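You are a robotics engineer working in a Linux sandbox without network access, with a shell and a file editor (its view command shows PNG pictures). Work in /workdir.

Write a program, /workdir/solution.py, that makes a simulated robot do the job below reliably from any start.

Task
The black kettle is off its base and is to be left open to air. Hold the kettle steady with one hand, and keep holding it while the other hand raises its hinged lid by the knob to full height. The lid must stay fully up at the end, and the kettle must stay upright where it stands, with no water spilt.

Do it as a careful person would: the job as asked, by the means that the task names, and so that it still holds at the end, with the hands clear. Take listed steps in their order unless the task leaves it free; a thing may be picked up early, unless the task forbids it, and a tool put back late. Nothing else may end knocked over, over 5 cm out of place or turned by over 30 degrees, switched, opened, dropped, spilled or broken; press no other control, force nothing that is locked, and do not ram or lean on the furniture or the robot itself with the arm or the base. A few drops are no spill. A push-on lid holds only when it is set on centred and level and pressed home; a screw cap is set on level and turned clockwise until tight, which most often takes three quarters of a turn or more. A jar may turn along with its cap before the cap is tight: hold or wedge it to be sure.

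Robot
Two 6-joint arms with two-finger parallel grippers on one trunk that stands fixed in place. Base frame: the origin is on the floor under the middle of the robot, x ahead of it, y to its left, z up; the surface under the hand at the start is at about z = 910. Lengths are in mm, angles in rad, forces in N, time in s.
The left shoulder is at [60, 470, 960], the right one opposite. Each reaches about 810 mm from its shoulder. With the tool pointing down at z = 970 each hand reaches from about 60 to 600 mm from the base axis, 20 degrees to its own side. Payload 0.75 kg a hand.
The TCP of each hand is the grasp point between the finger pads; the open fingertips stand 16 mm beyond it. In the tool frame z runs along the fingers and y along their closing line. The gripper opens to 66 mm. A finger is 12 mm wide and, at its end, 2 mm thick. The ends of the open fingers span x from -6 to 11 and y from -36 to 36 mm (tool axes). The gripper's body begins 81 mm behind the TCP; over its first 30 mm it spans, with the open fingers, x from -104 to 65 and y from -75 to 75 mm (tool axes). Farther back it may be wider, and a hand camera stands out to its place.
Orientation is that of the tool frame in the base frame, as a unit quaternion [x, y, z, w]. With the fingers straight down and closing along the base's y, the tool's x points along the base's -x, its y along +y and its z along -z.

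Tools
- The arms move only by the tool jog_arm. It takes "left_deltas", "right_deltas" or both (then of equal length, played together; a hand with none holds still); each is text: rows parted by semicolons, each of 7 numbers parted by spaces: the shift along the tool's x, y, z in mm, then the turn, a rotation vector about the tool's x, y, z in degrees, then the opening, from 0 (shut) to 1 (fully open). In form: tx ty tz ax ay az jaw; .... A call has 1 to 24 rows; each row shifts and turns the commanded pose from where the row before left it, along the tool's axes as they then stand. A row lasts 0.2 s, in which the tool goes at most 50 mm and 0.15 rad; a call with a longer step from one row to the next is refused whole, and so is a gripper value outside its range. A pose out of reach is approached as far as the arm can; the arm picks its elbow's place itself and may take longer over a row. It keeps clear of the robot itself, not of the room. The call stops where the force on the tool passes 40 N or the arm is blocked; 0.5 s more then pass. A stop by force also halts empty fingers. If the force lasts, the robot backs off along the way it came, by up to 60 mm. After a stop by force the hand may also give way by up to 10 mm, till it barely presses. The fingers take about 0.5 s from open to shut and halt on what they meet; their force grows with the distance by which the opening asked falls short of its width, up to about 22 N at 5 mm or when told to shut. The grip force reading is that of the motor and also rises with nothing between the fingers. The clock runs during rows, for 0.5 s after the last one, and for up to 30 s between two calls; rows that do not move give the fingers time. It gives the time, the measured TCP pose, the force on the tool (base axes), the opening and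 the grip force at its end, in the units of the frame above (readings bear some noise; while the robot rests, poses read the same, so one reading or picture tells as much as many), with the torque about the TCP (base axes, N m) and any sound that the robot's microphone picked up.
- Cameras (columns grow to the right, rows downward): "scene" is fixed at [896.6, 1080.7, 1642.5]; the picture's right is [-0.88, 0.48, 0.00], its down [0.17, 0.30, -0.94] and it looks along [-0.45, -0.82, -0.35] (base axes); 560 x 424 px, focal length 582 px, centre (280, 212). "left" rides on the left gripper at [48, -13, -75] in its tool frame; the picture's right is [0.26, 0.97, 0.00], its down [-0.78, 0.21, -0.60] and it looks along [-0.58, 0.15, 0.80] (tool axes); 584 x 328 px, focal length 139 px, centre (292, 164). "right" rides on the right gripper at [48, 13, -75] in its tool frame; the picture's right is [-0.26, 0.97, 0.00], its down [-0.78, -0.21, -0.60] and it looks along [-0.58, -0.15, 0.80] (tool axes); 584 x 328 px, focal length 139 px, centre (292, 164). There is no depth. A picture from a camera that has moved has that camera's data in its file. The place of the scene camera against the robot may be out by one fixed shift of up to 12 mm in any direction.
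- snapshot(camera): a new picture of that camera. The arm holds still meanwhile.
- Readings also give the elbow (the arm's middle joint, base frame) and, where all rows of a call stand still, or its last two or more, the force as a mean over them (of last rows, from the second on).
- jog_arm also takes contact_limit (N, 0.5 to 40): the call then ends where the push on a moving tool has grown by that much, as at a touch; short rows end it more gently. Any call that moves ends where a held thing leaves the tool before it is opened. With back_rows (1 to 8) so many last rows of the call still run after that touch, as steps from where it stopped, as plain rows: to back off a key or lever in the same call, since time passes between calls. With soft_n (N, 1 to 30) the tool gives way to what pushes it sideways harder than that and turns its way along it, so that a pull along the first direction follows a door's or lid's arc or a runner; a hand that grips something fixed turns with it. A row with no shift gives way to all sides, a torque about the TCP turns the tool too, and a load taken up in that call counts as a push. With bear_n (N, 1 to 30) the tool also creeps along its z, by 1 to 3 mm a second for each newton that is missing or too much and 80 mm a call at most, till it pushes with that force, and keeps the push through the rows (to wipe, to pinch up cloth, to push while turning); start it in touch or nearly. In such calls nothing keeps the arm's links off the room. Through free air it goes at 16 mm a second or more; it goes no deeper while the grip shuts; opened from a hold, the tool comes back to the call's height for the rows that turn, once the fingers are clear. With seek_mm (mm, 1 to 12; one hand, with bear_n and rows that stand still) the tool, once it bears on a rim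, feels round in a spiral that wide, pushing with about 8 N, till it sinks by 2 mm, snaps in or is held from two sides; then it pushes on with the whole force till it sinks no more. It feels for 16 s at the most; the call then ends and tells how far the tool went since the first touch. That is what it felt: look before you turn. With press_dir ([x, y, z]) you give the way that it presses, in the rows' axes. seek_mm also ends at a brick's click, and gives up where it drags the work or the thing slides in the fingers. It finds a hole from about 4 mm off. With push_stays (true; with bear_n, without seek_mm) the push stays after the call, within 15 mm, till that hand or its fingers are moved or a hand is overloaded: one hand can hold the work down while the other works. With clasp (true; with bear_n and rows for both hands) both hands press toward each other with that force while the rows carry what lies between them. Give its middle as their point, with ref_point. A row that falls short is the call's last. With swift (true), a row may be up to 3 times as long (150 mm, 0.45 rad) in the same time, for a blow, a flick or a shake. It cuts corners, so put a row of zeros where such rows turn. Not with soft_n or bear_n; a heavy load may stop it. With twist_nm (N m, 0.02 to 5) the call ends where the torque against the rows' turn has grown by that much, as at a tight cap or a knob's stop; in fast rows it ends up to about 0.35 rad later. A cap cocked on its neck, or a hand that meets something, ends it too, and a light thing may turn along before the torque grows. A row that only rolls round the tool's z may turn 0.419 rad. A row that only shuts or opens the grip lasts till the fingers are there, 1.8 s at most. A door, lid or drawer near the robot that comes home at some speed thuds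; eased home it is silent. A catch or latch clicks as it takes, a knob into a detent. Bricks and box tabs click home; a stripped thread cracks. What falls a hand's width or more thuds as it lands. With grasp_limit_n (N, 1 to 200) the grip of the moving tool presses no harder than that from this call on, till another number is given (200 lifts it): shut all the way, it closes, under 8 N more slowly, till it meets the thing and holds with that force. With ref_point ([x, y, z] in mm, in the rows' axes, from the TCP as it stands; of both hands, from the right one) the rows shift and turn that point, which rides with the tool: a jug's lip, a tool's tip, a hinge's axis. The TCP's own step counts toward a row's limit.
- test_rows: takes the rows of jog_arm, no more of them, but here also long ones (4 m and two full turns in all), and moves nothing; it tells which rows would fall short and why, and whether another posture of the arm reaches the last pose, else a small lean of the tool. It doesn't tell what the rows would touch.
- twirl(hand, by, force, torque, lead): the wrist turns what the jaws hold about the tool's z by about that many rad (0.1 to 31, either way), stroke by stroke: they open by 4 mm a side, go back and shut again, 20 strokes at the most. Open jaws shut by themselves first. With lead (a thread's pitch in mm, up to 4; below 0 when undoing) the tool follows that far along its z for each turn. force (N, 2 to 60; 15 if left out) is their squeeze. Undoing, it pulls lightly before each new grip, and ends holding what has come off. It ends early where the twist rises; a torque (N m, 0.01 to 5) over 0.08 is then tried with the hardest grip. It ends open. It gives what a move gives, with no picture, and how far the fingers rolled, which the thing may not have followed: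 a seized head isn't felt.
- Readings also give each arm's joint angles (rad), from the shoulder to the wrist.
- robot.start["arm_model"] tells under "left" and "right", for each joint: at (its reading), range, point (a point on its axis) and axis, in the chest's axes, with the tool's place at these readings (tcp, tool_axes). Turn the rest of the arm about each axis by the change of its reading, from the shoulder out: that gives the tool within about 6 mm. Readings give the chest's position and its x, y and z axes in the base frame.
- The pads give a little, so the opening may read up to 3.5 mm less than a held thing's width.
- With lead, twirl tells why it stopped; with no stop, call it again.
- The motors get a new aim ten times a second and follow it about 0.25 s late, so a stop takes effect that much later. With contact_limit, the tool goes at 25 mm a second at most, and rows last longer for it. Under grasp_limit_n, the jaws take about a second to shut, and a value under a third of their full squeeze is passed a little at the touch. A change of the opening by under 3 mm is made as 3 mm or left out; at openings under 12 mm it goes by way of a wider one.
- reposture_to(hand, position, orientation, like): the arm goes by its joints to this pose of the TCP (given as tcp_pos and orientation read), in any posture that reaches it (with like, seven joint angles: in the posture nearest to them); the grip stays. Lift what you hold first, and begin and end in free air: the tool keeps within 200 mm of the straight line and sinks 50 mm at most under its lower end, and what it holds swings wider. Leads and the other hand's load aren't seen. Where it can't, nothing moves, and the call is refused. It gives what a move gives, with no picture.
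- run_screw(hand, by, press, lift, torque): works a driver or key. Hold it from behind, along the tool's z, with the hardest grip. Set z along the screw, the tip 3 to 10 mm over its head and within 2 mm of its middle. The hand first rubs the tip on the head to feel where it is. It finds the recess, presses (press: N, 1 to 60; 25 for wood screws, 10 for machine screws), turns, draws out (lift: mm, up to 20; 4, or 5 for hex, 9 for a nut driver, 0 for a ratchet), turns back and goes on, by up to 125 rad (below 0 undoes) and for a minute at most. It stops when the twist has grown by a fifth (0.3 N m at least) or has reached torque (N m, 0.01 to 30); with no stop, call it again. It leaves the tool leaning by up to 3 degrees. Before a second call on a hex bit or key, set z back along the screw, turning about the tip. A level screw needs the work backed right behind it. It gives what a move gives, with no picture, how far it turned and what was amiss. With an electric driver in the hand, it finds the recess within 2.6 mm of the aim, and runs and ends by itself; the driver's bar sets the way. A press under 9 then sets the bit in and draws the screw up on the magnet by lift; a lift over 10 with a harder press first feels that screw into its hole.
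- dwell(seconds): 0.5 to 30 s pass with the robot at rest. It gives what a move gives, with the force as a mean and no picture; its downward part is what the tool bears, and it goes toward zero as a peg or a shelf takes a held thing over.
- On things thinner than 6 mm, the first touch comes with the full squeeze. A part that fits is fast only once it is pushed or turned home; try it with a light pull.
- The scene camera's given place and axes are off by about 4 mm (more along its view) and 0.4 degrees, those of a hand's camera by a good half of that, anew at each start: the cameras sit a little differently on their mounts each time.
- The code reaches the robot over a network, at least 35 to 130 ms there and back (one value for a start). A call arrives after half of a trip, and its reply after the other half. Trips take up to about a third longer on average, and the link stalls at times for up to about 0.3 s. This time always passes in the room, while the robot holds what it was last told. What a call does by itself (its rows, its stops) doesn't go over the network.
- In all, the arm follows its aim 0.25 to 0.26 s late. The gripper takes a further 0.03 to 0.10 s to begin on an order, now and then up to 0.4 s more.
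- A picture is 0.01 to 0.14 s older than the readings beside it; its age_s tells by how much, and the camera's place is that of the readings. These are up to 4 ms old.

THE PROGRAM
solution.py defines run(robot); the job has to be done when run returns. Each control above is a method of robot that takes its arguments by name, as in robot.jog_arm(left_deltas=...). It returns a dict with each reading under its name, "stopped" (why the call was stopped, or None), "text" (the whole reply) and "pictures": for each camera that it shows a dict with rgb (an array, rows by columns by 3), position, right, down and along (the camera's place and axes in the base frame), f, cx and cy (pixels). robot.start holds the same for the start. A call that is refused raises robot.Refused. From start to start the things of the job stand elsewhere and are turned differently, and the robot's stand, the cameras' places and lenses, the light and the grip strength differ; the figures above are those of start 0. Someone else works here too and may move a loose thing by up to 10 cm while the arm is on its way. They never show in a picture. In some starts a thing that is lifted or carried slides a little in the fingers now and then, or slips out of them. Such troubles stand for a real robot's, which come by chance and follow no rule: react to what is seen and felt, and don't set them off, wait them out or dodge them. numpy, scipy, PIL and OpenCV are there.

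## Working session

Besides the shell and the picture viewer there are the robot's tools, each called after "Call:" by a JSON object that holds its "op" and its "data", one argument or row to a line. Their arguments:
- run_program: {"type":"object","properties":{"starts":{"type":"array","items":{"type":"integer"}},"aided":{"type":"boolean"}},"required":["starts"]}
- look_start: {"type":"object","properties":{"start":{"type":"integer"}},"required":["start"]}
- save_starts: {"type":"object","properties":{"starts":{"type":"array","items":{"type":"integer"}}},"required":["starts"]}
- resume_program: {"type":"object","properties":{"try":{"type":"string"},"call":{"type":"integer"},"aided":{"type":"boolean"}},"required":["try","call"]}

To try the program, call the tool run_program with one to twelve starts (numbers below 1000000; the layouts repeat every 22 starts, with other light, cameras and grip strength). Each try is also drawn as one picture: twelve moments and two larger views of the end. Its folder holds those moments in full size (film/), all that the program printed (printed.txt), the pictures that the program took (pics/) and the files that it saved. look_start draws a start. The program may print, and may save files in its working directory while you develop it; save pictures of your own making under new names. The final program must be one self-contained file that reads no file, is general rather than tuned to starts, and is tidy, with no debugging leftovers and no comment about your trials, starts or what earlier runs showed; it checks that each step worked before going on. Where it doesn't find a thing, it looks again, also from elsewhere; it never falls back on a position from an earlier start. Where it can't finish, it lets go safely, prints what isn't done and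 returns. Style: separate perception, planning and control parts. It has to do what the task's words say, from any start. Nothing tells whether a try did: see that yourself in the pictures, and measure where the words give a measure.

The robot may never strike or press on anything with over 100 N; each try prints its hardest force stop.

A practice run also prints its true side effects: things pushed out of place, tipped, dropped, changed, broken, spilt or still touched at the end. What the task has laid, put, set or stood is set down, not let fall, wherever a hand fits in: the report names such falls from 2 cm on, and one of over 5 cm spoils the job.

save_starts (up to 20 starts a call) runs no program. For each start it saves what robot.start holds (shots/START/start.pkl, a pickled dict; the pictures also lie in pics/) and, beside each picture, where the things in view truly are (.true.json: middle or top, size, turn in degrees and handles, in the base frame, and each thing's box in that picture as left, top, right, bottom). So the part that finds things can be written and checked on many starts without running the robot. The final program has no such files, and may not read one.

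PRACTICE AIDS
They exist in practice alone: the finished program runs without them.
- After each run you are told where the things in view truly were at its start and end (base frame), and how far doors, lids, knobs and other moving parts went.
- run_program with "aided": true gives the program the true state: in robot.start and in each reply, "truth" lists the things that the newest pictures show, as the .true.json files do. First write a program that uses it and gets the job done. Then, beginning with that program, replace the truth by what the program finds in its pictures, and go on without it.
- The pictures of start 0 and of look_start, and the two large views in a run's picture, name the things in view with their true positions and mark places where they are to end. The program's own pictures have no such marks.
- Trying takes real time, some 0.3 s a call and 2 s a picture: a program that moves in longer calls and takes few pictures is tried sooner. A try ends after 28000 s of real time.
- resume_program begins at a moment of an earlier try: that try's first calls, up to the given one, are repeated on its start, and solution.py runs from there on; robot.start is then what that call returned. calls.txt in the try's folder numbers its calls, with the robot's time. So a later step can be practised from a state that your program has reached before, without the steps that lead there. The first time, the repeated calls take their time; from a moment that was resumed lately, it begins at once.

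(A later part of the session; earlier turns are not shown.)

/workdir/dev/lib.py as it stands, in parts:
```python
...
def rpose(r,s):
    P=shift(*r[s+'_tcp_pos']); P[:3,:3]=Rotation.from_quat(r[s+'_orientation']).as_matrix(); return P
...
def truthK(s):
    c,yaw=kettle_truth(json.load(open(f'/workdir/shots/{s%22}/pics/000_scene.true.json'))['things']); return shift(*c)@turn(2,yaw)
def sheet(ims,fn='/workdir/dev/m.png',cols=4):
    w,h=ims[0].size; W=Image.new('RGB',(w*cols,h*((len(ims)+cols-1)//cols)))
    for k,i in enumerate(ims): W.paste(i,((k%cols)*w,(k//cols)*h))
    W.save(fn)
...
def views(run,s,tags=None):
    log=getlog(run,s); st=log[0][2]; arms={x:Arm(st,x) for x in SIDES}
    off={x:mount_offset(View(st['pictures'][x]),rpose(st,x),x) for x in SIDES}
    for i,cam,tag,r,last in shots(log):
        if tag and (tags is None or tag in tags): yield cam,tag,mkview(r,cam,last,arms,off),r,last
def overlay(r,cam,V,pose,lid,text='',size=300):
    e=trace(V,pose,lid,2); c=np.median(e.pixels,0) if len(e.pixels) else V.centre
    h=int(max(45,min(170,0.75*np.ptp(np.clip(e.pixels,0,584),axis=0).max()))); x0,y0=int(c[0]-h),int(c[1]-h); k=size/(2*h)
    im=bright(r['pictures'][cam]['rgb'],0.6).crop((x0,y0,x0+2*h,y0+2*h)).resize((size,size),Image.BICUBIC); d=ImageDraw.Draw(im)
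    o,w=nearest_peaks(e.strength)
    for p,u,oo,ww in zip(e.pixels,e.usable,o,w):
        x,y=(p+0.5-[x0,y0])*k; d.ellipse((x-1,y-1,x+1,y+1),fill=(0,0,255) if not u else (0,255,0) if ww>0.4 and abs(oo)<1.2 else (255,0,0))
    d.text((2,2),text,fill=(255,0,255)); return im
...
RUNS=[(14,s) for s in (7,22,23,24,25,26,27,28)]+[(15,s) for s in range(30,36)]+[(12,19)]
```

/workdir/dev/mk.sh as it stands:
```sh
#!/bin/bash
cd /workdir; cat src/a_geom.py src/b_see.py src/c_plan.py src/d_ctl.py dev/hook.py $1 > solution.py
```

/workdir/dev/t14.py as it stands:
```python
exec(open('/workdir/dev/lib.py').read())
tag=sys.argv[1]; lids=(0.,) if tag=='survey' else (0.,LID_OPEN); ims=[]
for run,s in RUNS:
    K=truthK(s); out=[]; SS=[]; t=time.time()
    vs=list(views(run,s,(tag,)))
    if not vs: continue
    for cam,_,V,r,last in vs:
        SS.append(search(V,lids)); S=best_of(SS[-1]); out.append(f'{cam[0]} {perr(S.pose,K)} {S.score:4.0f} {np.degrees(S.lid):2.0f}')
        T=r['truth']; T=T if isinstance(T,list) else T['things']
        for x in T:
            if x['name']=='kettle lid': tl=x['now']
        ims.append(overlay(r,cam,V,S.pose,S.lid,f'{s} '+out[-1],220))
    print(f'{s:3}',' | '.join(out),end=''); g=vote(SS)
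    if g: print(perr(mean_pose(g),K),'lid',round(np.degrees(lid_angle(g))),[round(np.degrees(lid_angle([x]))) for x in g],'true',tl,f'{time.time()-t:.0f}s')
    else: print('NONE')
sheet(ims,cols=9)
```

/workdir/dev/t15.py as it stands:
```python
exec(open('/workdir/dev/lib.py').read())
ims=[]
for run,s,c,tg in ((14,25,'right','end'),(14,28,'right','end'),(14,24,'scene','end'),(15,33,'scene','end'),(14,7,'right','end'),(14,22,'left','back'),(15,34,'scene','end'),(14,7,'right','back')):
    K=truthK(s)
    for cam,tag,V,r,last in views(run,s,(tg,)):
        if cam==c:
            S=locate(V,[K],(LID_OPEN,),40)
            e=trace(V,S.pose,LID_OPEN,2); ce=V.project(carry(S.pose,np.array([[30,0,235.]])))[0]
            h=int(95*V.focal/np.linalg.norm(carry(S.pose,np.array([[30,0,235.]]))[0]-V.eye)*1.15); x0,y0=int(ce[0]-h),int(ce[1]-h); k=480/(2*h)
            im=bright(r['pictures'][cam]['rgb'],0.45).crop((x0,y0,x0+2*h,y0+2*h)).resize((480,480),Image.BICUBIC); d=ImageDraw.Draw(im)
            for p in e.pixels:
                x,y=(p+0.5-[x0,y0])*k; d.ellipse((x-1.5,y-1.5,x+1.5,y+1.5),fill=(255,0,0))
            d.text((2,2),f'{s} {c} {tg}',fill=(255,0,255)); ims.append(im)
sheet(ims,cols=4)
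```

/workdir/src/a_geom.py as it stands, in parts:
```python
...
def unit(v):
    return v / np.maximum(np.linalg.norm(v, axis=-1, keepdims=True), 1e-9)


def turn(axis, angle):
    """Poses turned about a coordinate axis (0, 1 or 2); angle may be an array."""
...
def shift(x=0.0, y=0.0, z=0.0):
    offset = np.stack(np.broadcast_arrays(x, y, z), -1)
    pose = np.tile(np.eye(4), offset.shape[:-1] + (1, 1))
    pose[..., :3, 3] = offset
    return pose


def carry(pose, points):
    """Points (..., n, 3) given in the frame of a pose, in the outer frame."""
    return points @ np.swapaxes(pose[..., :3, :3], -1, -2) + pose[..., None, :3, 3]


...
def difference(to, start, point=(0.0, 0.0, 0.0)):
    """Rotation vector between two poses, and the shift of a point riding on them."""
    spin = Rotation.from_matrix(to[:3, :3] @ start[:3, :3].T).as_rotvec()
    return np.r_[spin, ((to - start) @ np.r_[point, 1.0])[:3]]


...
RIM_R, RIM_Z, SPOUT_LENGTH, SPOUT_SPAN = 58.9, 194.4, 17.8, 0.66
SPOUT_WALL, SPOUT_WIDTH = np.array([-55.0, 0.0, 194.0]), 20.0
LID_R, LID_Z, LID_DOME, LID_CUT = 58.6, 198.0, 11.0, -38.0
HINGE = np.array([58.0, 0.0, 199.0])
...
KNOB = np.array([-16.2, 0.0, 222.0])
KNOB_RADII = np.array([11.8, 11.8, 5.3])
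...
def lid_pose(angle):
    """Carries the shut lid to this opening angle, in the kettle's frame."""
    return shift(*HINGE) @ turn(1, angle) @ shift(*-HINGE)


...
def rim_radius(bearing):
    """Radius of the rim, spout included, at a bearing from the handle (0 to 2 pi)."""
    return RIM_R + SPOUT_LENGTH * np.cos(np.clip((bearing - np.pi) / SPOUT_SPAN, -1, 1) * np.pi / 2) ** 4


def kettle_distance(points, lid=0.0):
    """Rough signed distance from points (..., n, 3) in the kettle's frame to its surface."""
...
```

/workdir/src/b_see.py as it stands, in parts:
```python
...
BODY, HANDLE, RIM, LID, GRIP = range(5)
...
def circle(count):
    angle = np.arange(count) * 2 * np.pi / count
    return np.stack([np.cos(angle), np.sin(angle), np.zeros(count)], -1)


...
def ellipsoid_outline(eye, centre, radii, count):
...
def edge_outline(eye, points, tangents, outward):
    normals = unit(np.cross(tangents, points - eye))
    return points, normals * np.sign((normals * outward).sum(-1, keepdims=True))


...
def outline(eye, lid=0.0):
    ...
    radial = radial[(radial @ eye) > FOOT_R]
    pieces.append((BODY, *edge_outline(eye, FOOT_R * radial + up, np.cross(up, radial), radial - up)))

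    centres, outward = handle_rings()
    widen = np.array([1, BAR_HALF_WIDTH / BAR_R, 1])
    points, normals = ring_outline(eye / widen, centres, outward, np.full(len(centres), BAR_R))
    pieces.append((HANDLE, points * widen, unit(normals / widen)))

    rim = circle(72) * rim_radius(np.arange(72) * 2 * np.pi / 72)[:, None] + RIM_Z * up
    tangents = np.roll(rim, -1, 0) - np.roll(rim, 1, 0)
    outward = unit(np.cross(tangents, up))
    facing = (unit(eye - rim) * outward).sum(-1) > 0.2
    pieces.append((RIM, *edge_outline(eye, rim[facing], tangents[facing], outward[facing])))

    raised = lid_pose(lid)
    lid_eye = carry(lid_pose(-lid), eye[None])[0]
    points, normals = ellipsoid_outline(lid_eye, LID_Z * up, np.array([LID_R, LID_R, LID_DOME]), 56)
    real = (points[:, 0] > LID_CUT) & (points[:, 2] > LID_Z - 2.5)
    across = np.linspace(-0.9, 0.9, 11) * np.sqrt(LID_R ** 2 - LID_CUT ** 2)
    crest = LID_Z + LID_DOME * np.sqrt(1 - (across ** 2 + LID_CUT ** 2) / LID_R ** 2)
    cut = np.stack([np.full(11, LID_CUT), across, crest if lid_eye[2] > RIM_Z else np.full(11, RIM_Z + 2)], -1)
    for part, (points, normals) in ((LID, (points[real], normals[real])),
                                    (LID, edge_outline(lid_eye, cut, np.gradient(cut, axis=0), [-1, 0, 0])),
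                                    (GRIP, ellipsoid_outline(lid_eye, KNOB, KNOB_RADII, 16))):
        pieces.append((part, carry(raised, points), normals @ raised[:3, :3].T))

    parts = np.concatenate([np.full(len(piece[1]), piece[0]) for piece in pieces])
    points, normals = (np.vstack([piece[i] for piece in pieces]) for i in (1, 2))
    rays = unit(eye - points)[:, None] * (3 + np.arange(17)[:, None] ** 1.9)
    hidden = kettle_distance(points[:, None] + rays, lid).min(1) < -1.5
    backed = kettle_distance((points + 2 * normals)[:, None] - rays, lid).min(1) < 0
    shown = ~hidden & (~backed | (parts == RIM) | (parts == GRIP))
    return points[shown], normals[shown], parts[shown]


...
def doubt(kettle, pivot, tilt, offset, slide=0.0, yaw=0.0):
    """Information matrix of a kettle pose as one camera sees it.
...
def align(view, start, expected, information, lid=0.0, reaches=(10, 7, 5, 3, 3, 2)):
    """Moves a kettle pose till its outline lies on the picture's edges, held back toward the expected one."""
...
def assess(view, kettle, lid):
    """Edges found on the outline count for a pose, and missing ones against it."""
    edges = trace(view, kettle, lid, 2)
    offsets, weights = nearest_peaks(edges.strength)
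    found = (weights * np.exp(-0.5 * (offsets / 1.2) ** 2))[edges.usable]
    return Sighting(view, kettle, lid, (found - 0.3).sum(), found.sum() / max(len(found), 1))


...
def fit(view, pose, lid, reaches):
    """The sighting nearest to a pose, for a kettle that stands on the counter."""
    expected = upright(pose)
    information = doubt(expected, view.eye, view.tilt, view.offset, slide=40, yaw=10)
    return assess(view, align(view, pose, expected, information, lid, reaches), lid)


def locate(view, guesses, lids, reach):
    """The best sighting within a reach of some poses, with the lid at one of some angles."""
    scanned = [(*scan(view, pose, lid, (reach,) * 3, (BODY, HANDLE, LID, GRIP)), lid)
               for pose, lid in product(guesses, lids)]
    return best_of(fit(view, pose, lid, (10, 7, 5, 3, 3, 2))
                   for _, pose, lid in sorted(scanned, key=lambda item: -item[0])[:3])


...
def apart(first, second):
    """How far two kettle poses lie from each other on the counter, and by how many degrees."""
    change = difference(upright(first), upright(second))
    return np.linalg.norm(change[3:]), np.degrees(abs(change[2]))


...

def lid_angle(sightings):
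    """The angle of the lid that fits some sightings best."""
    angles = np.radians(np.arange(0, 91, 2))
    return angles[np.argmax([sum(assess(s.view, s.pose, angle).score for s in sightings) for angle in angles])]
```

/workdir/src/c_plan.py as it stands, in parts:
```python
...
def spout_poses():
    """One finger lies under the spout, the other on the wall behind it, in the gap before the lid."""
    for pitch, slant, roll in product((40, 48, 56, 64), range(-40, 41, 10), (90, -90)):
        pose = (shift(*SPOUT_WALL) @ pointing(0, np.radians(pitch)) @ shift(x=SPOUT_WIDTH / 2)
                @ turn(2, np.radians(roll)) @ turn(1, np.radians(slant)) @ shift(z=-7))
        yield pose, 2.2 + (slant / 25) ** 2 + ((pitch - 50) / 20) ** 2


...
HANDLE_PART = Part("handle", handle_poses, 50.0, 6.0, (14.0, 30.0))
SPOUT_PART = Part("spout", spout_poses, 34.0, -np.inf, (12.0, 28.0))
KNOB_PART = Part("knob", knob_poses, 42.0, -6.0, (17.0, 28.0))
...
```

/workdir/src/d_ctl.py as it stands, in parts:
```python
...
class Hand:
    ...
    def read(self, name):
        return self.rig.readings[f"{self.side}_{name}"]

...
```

View /workdir/dev/m.png

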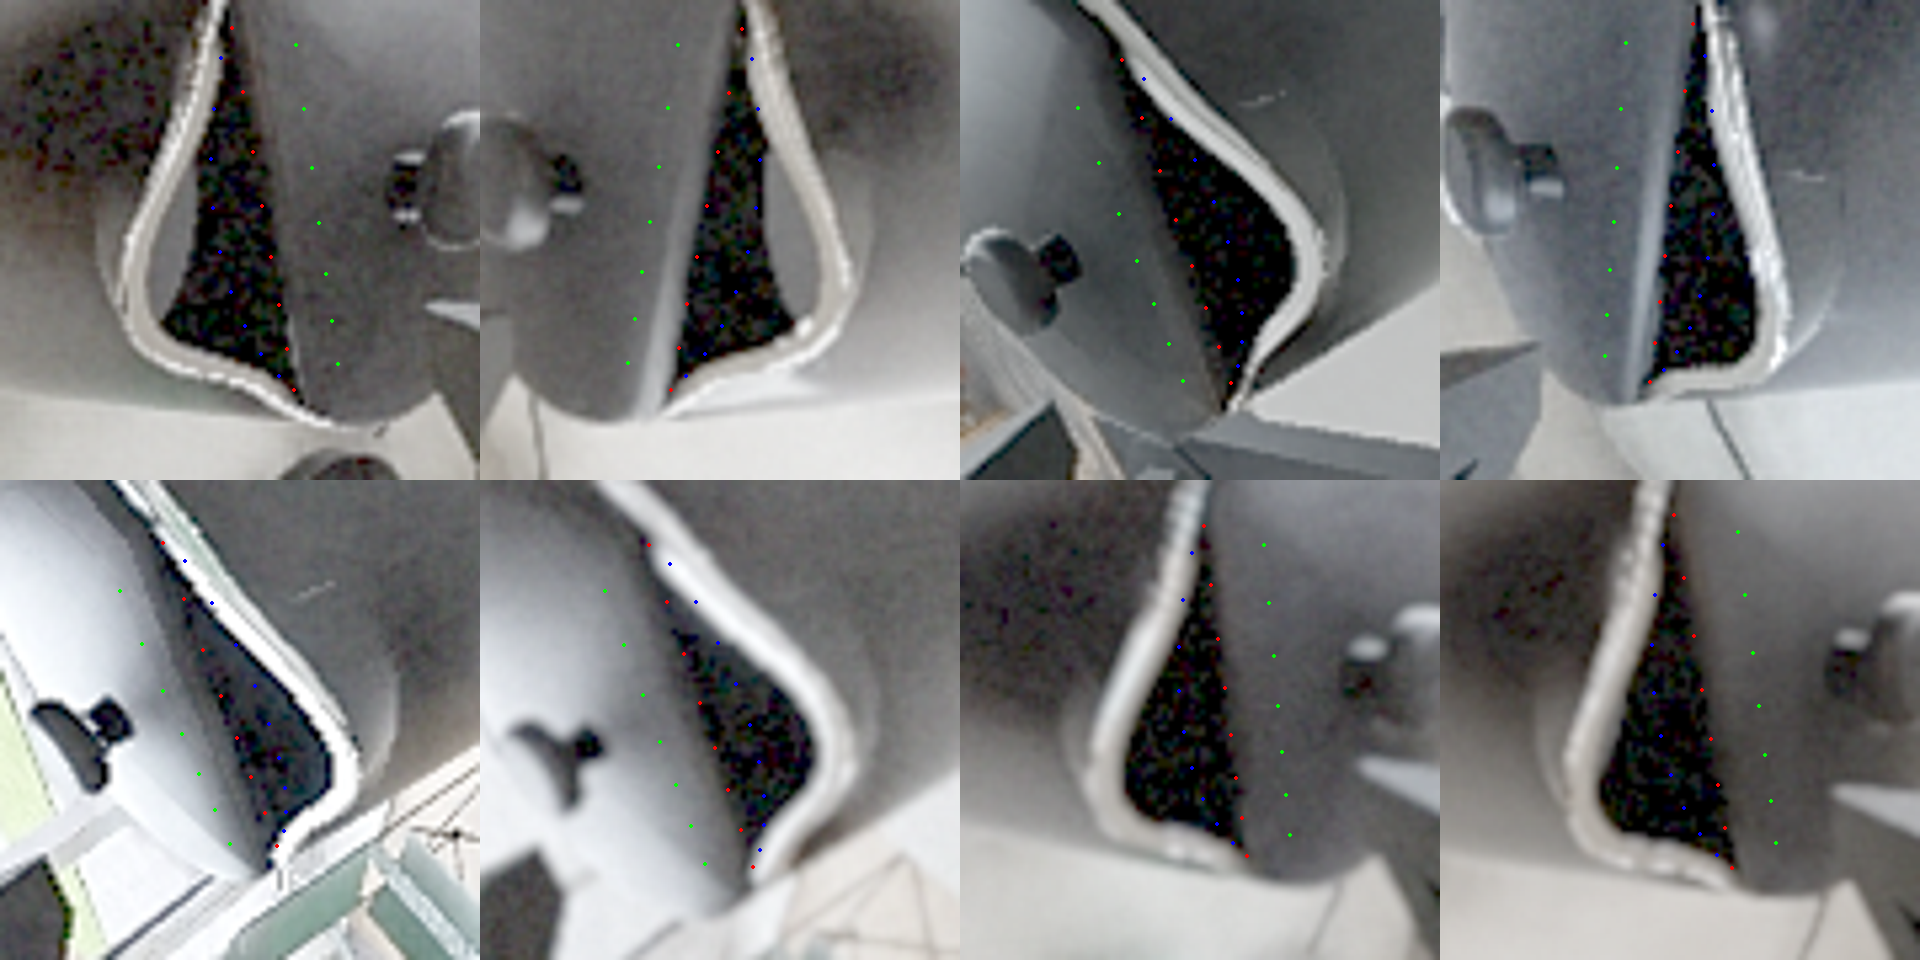

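```bash
cd /workdir && python - <<'EOF'
s=open('src/a_geom.py').read()
s=s.replace("SPOUT_WALL, SPOUT_WIDTH = np.array([-55.0, 0.0, 194.0]), 20.0","SPOUT_WALL = np.array([-55.0, 0.0, 194.0])")
s=s.replace("58.6, 198.0, 11.0, -38.0","58.6, 198.0, 11.0, -44.5")
open('src/a_geom.py','w').write(s)
s=open('src/c_plan.py').read()
s=s.replace("@ shift(x=SPOUT_WIDTH / 2)","@ shift(x=11.5)").replace('spout_poses, 34.0,','spout_poses, 32.0,')
open('src/c_plan.py','w').write(s)
s=open('src/b_see.py').read()
old=s[s.index("    rim = circle(72)"):s.index("    parts = np.concatenate([np.full(len(piece[1])")]
new='''    rim = circle(72) * rim_radius(np.arange(72) * 2 * np.pi / 72)[:, None] + RIM_Z * up
    tangents = np.roll(rim, -1, 0) - np.roll(rim, 1, 0)
    outward = unit(np.cross(tangents, up))
    facing = (unit(eye - rim) * outward).sum(-1)
    near, far = facing > 0.2, (facing < -0.1) & (lid > 0.5) & (eye[2] > RIM_Z)
    pieces.append((RIM, *edge_outline(eye, rim[near], tangents[near], outward[near])))
    pieces.append((BODY, *edge_outline(eye, (rim - 2 * outward)[far], tangents[far], outward[far])))

    raised = lid_pose(lid)
    lid_eye = carry(lid_pose(-lid), eye[None])[0]
    points, normals = ellipsoid_outline(lid_eye, LID_Z * up, np.array([LID_R, LID_R, LID_DOME]), 56)
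    real = (points[:, 0] > LID_CUT) & (points[:, 2] > LID_Z - 2.5)
    across = np.linspace(-0.9, 0.9, 11) * np.sqrt(LID_R ** 2 - LID_CUT ** 2)
    crest = LID_DOME * np.sqrt(1 - (across ** 2 + LID_CUT ** 2) / LID_R ** 2)
    crest *= (lid_eye[2] > LID_Z) == (lid_eye[0] > LID_CUT)
    cut = np.stack([np.full(11, LID_CUT), across, LID_Z + crest], -1)
    for part, (points, normals) in ((LID, (points[real], normals[real])),
                                    (LID, edge_outline(lid_eye, cut, np.gradient(cut, axis=0), [-1, 0, 0])),
                                    (GRIP, ellipsoid_outline(lid_eye, KNOB, KNOB_RADII, 16))):
        pieces.append((part, carry(raised, points), normals @ raised[:3, :3].T))

'''
s=s.replace(old,new)
open('src/b_see.py','w').write(s)
EOF
python dev/t15.py && cp dev/m.png dev/zoom.png && python dev/t14.py end
```

```text
  7 l   22,   7,   5  122 82 | r    7,   2,   3   86 82 | s    1,  -4,   1   93 82   vote 301 208 3   11,   2,   3 lid 82 [82, 86, 84] true 81.9 7s
 22 l   -8,  -4,  -1   83 82 | r  -14,  29,   7   96 82 | s  -11,   1,   4  103 82   vote 281 197 3  -11,   9,   4 lid 84 [86, 82, 84] true 81.8 7s
 23 l  -22, -20,   2   85  0 | r  -27,   9,  13   51  0 | s  -18,  -3,   5   78  0   vote 214 163 3  -22,  -7,   6 lid 2 [2, 2, 2] true 2.9 7s
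 24 l   13,  13,   2   88 82 | r   -0,   6,   1  116 82 | s    1,   3,  -2   66 82   vote 270 169 3    4,   8,   1 lid 84 [84, 82, 82] true 81.8 7s
 25 l    3,  -6,  -1  106 82 | r   -1,   6,   1   84 82 | s   -5,   4,  -0   64 82   vote 254 170 3   -0,   1,   0 lid 84 [82, 84, 84] true 81.8 6s
 26 l    3, -11,   2   67 82 | r    8,  10,   1   96 82 | s    0,   7,  -1   65 82   vote 228 151 3    5,   3,   1 lid 84 [82, 84, 84] true 81.9 6s
 27 l  -13, -20,  -0  107 82 | r   -8,   6,   4  107 82 | s    8,  -8,   1   40  0   vote 253 199 3   -7,  -8,   2 lid 84 [84, 84, 82] true 81.8 6s
 28 l   19,  11,   4  103 82 | r    7,  10,   3   75 82 | s    4,   2,   2   95 82   vote 274 194 3   11,   8,   3 lid 84 [82, 86, 84] true 81.8 6s
 30 l   17, -13,   0   74  0 | r   10,  -0,   4   73  0 | s   10,  11,   3   50  0   vote 197 164 3   13,  -2,   2 lid 2 [0, 0, 2] true 2.9 6s
 31 l    6,  17,   1   83  0 | r    6,  -6,  -4   66  0 | s   -1,   6,  -2   75  0   vote 225 163 3    3,   7,  -2 lid 0 [2, 0, 0] true 2.9 6s
 32 l   27,  -2,   7  105 82 | r   20, -11,  -2   76 82 | s    1,  -4,   1   91 82   vote 271 217 3   17,  -5,   3 lid 80 [80, 86, 76] true 75.3 6s
 33 l   -6,  -3,   3  125 82 | r   -9,  19,   5   72 82 | s    4, -14,   4   64 82   vote 261 173 3   -4,   0,   4 lid 82 [82, 90, 84] true 81.9 6s
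 34 l   -6,  10,   3   63 82 | r    0,   9,  -0  104 82 | s  -10,   2,   1  113 82   vote 280 185 3   -5,   6,   1 lid 82 [84, 82, 82] true 81.9 6s
 35 l    6,  -1,   1   64 82 | r    9,  -3,  -2  103 82 | s   -0,  -5,  40   21  0   vote 168 133 2    8,  -2,  -1 lid 84 [88, 84] true 81.9 7s
 19 l   -1,  -9,  -1  114 82 | r   13, -10,  -3   68 82 | s    2,   7,   1   77 82   vote 260 185 3    4,  -4,  -1 lid 82 [82, 90, 82] true 81.9 6s
```

View /workdir/dev/zoom.png

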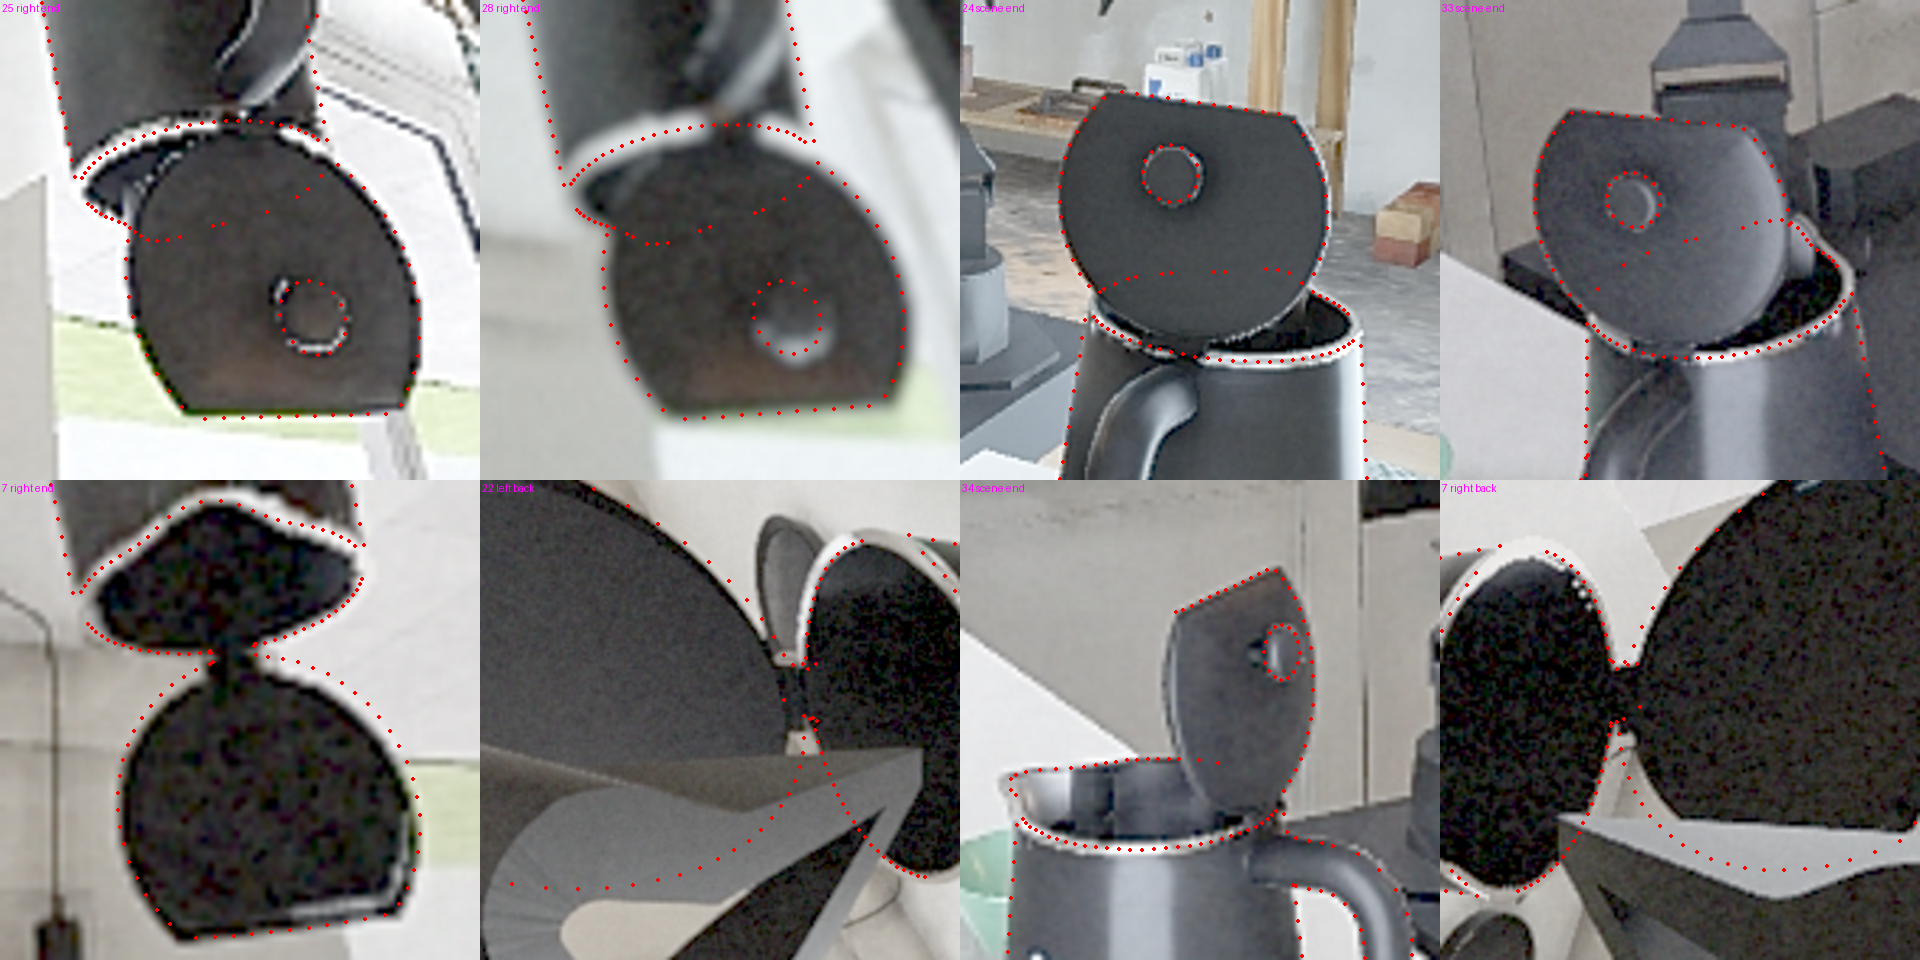

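```bash
cd /workdir && python - <<'EOF'
s=open('src/b_see.py').read()
old=s[s.index("    rays = unit(eye - points)"):s.index("    backed = ")]
new='''    toward = unit(eye - points)
    rays = toward[:, None] * (3 + np.arange(17)[:, None] ** 1.9)
    height = carry(lid_pose(-lid), points)[:, 2:] - LID_Z
    on_lid = points + (eye - points) * np.clip(height / (height + LID_Z - lid_eye[2]), 0, 1)
    hidden = kettle_distance(np.concatenate([points[:, None] + rays, on_lid[:, None]], 1), lid).min(1) < -1.5
'''
s=s.replace(old,new.replace("    toward = unit(eye - points)\n    rays = toward[:, None]","    rays = unit(eye - points)[:, None]"))
old=s[s.index("def lid_angle("):]
new='''def lid_angle(sightings):
    """The angle of a raised lid that fits some sightings best."""
    angles = np.radians(np.arange(64, 91, 2))
    scores = [sum(fit(s.view, s.pose, angle, (3, 2, 2)).score for s in sightings) for angle in angles]
    return np.average(angles, weights=np.exp((scores - np.max(scores)) / 3))


'''
s=s.replace(old,new)
open('src/b_see.py','w').write(s)
EOF
python dev/t14.py end | cut -c72-
cat > dev/t17.py <<'EOF'
exec(open('/workdir/dev/lib.py').read())
rng=np.random.default_rng(0); ims=[]
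for run,s in RUNS:
    K=truthK(s); E=None; out=[]
    for cam,tag,V,r,last in views(run,s,('hover','b70','b25','b35','b0')):
        T=rpose(last,cam)
        if tag=='hover':
            if out: print(s,*out)
            E0=align(V,K,K,doubt(K,T[:3,3],3.5,4),reaches=(16,16,14,10,7,5,3,3,2)); devs=[]
            for k in range(3):
                G=shift(*rng.uniform(-20,20,2))@K@turn(2,np.radians(rng.uniform(-8,8))); t=time.time()
                S=locate(V,G@turn(2,np.radians([-12,0,12])),(0.,),50); dt=time.time()-t
                devs.append(np.linalg.norm(difference(S.pose,E0,KNOB)[3:]))
            far=[]
            for k in range(2):
                a=rng.uniform(0,7); G=shift(100*np.cos(a),100*np.sin(a))@K; F=locate(V,G@turn(2,np.radians([-12,0,12])),(0.,),50)
                far.append(f'{F.score:.0f}/{F.share:.2f}/{apart(F.pose,G)[0]:.0f}/{apart(F.pose,K)[0]:.0f}')
            out=[f'{cam:5} hover {S.score:3.0f}/{S.share:.2f} dev',np.array(devs),f'{dt:.1f}s far',*far,'|']; E=S.pose
            ims.append(overlay(r,cam,V,S.pose,0,f'{s} {cam}',240))
        else:
            f=lambda E:assess(V,align(V,E,E,doubt(E,T[:3,3],1.5,3 if tag=='b70' else 2),reaches=(10,7,5,3,2) if tag=='b70' else (7,5,3,2)),0.)
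            S=f(E); a=rng.uniform(0,7); B=f(shift(30*np.cos(a),30*np.sin(a))@E); E=S.pose
            out.append(f'{tag} {S.score:3.0f}/{S.share:.2f} ({B.score:3.0f}/{B.share:.2f})')
    print(s,*out)
sheet(ims,cols=8)
EOF
python dev/t17.py
```

```text
  1   94 82   vote 303 208 3   11,   2,   3 lid 83 [81, 88, 84] true 81.9 7s
  4  103 82   vote 281 197 3  -11,   9,   4 lid 84 [87, 84, 83] true 81.8 7s
  5   78  0   vote 214 163 3  -22,  -7,   6 lid 79 [78, 77, 81] true 2.9 7s
 -2   69 82   vote 273 169 3    4,   8,   1 lid 85 [86, 84, 83] true 81.8 7s
 -1   64 82   vote 256 172 3   -0,   1,  -0 lid 85 [85, 86, 86] true 81.8 7s
 -1   65 82   vote 231 151 3    5,   3,   1 lid 84 [83, 83, 85] true 81.9 7s
  1   40  0   vote 253 199 3   -7,  -8,   2 lid 86 [86, 86, 79] true 81.8 7s
  2   95 82   vote 277 194 3   11,   8,   3 lid 85 [84, 86, 83] true 81.8 7s
  3   50  0   vote 197 164 3   13,  -2,   2 lid 86 [80, 82, 79] true 2.9 7s
 -2   75  0   vote 224 163 3    3,   7,  -2 lid 77 [79, 71, 79] true 2.9 8s
  1   91 82   vote 271 217 3   17,  -5,   3 lid 77 [77, 87, 76] true 75.3 7s
  4   66 82   vote 264 173 3   -4,   0,   4 lid 85 [84, 86, 85] true 81.9 7s
  1  113 82   vote 284 185 3   -5,   6,   1 lid 85 [78, 85, 84] true 81.9 7s
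 40   21  0   vote 171 135 2    8,  -2,  -1 lid 88 [83, 88] true 81.9 6s
  1   79 82   vote 261 185 3    4,  -5,  -1 lid 85 [85, 88, 84] true 81.9 7s
7 right hover  65/0.80 dev [0.8 0.8 0.9] 0.2s far 11/0.38/79/21 12/0.39/87/22 | b70  53/0.76 ( -5/0.25) b25  28/0.61 (-14/0.14) b0  12/0.45 (-16/0.10)
7 left  hover  60/0.83 dev [1.3 1.2 1.3] 0.3s far 8/0.36/8/99 8/0.36/30/100 | b70  35/0.78 (-14/0.09) b25  20/0.69 ( -5/0.21) b0  10/0.52 ( -8/0.09)
22 left  hover  50/0.68 dev [1. 1. 1.] 0.2s far 30/0.53/87/18 29/0.53/93/15 | b70  45/0.68 (-14/0.18) b25  27/0.60 (-15/0.13) b0  22/0.60 (-19/0.04)
22 right hover  42/0.73 dev [0.5 0.5 0.5] 0.3s far 42/0.73/100/6 8/0.39/85/23 | b70  24/0.64 (-19/0.06) b25  16/0.59 ( -9/0.03) b0  15/0.68 (-14/0.06)
23 right hover  56/0.73 dev [3.6 3.7 3.6] 0.2s far 14/0.42/66/34 44/0.63/109/15 | b70  40/0.62 (-21/0.13) b25  17/0.48 (-13/0.14) b0  14/0.46 (-15/0.14)
23 left  hover  50/0.82 dev [0.8 0.8 0.8] 0.3s far 5/0.35/78/23 50/0.83/103/7 | b70  32/0.74 (-16/0.06) b25  16/0.60 ( -6/0.03) b0  19/0.64 (-12/0.08)
24 left  hover  62/0.78 dev [0.5 0.5 0.4] 0.2s far 23/0.48/80/25 -14/0.20/69/146 | b70  51/0.74 (-15/0.16) b25  21/0.51 (-17/0.07) b0  14/0.47 (-16/0.08)
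24 right hover  58/0.83 dev [0.6 0.8 0.6] 0.2s far 58/0.83/97/6 58/0.82/97/6 | b70  30/0.67 (-15/0.12) b25  19/0.59 ( -4/0.19) b0  11/0.51 (-13/0.09)
25 right hover  38/0.61 dev [ 4.2 12.5 10.3] 0.1s far 19/0.47/87/15 41/0.64/77/24 | b70  25/0.58 ( -2/0.28) b25  17/0.53 ( -2/0.27) b0  11/0.47 ( -3/0.25)
25 left  hover  49/0.73 dev [0.7 0.8 0.7] 0.2s far 0/0.30/48/67 -12/0.21/86/62 | b70  29/0.61 (-11/0.19) b25  21/0.63 (-10/0.10) b0  20/0.68 ( -9/0.07)
26 left  hover  51/0.72 dev [1.1 1.  1.3] 0.1s far 33/0.54/47/123 22/0.49/84/54 | b70  36/0.72 (  7/0.41) b25  22/0.66 (-12/0.10) b0  16/0.57 ( -5/0.21)
26 right hover  51/0.69 dev [1.8 1.8 1.8] 0.2s far 51/0.69/96/4 -8/0.24/71/30 | b70  30/0.62 (-17/0.12) b25   9/0.47 (-16/0.08) b0  26/0.75 (-12/0.07)
27 right hover  37/0.82 dev [20.4  7.2  7.5] 0.3s far 7/0.35/45/126 5/0.34/39/101 | b70  25/0.78 ( -5/0.23) b25  14/0.63 (-10/0.12) b0  10/0.55 (-11/0.04)
27 left  hover  40/0.77 dev [0.4 1.5 1.2] 0.3s far -7/0.25/27/81 -7/0.25/26/82 | b70  26/0.67 ( -7/0.19) b25  18/0.65 ( -5/0.19) b0  17/0.53 (-11/0.09)
28 right hover  42/0.65 dev [23.8 24.1 24.3] 0.1s far 9/0.39/71/30 42/0.65/71/29 | b70  35/0.67 (  0/0.30) b25   2/0.33 (  0/0.30) b0  -2/0.27 (-12/0.14)
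28 left  hover  67/0.85 dev [0.4 0.5 0.5] 0.2s far 67/0.85/98/3 5/0.33/77/126 | b70  32/0.70 ( -7/0.21) b25  18/0.64 (-10/0.12) b0  14/0.68 (-10/0.14)
30 right hover  52/0.90 dev [0.2 0.1 0.2] 0.1s far 35/0.63/55/61 25/0.49/34/90 | b70  40/0.84 (  2/0.33) b35  26/0.78 (  3/0.33) b0  19/0.68 ( -1/0.29)
30 left  hover  72/0.81 dev [2.2 2.4 2.4] 0.3s far -4/0.26/42/121 4/0.33/58/45 | b70  46/0.76 (-18/0.14) b35  19/0.67 (-13/0.11) b0  33/0.73 ( -4/0.23)
31 right hover  62/0.78 dev [0.5 0.5 0.5] 0.2s far 0/0.30/80/113 -5/0.26/98/46 | b70  48/0.72 (  8/0.36) b35  34/0.67 (-21/0.05) b0  20/0.56 (-10/0.16)
31 left  hover  46/0.74 dev [0.3 0.3 0.3] 0.3s far -4/0.22/44/138 -10/0.22/23/122 | b70  30/0.75 (-18/0.03) b35  18/0.65 ( -9/0.12) b0  30/0.70 ( -5/0.13)
32 right hover  52/0.69 dev [0.4 0.4 0.3] 0.2s far 52/0.70/97/9 -11/0.22/31/115 | b70  34/0.58 ( -1/0.29) b35  22/0.54 (-19/0.05) b0  11/0.43 (-16/0.07)
32 left  hover  43/0.74 dev [8.5 6.9 6.9] 0.2s far 39/0.68/96/7 42/0.74/92/8 | b70  30/0.75 (-15/0.12) b35  12/0.56 ( -8/0.08) b0  15/0.78 (-14/0.05)
33 right hover  54/0.71 dev [1.5 1.5 1.1] 0.2s far -11/0.06/56/152 -11/0.06/68/152 | b70  40/0.65 ( -9/0.23) b35  28/0.59 (-17/0.08) b0  15/0.49 (-19/0.02)
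33 left  hover  50/0.84 dev [1.4 1.4 1.4] 0.3s far 50/0.83/98/3 -3/0.27/69/58 | b70  33/0.79 (-14/0.09) b35  18/0.64 (-21/0.04) b0  19/0.80 ( -9/0.14)
34 left  hover  62/0.82 dev [1.9 1.7 2.9] 0.1s far 9/0.39/29/79 18/0.48/69/31 | b70  35/0.68 ( -5/0.25) b35  21/0.66 ( -6/0.20) b0  15/0.56 (-13/0.09)
34 right hover  55/0.75 dev [1.3 1.4 1.3] 0.2s far 4/0.33/75/36 -19/0.18/51/59 | b70  30/0.61 ( -0/0.30) b35  16/0.58 ( -9/0.09) b0  12/0.55 ( -3/0.24)
35 left  hover  60/0.83 dev [0.7 1.  1. ] 0.1s far 57/0.82/99/8 56/0.80/94/8 | b70  48/0.82 (  5/0.35) b35  35/0.79 (-16/0.07) b0  25/0.68 (-10/0.08)
35 right hover  58/0.74 dev [0.9 0.9 1. ] 0.3s far 23/0.48/100/10 57/0.73/92/8 | b70  34/0.65 ( -9/0.22) b35  14/0.55 ( -9/0.16) b0  25/0.68 ( -8/0.15)
19 right hover  61/0.77 dev [1.2 1.2 1.3] 0.2s far 61/0.77/102/16 2/0.31/71/43 | b70  42/0.67 ( -3/0.27) b25  13/0.44 (-21/0.05) b0   8/0.40 (-11/0.18)
19 left  hover  48/0.81 dev [1.4 1.3 1.3] 0.2s far -7/0.24/33/133 -5/0.26/60/131 | b70  32/0.78 (-14/0.11) b25  12/0.56 ( -9/0.12) b0  10/0.71 ( -2/0.16)
```

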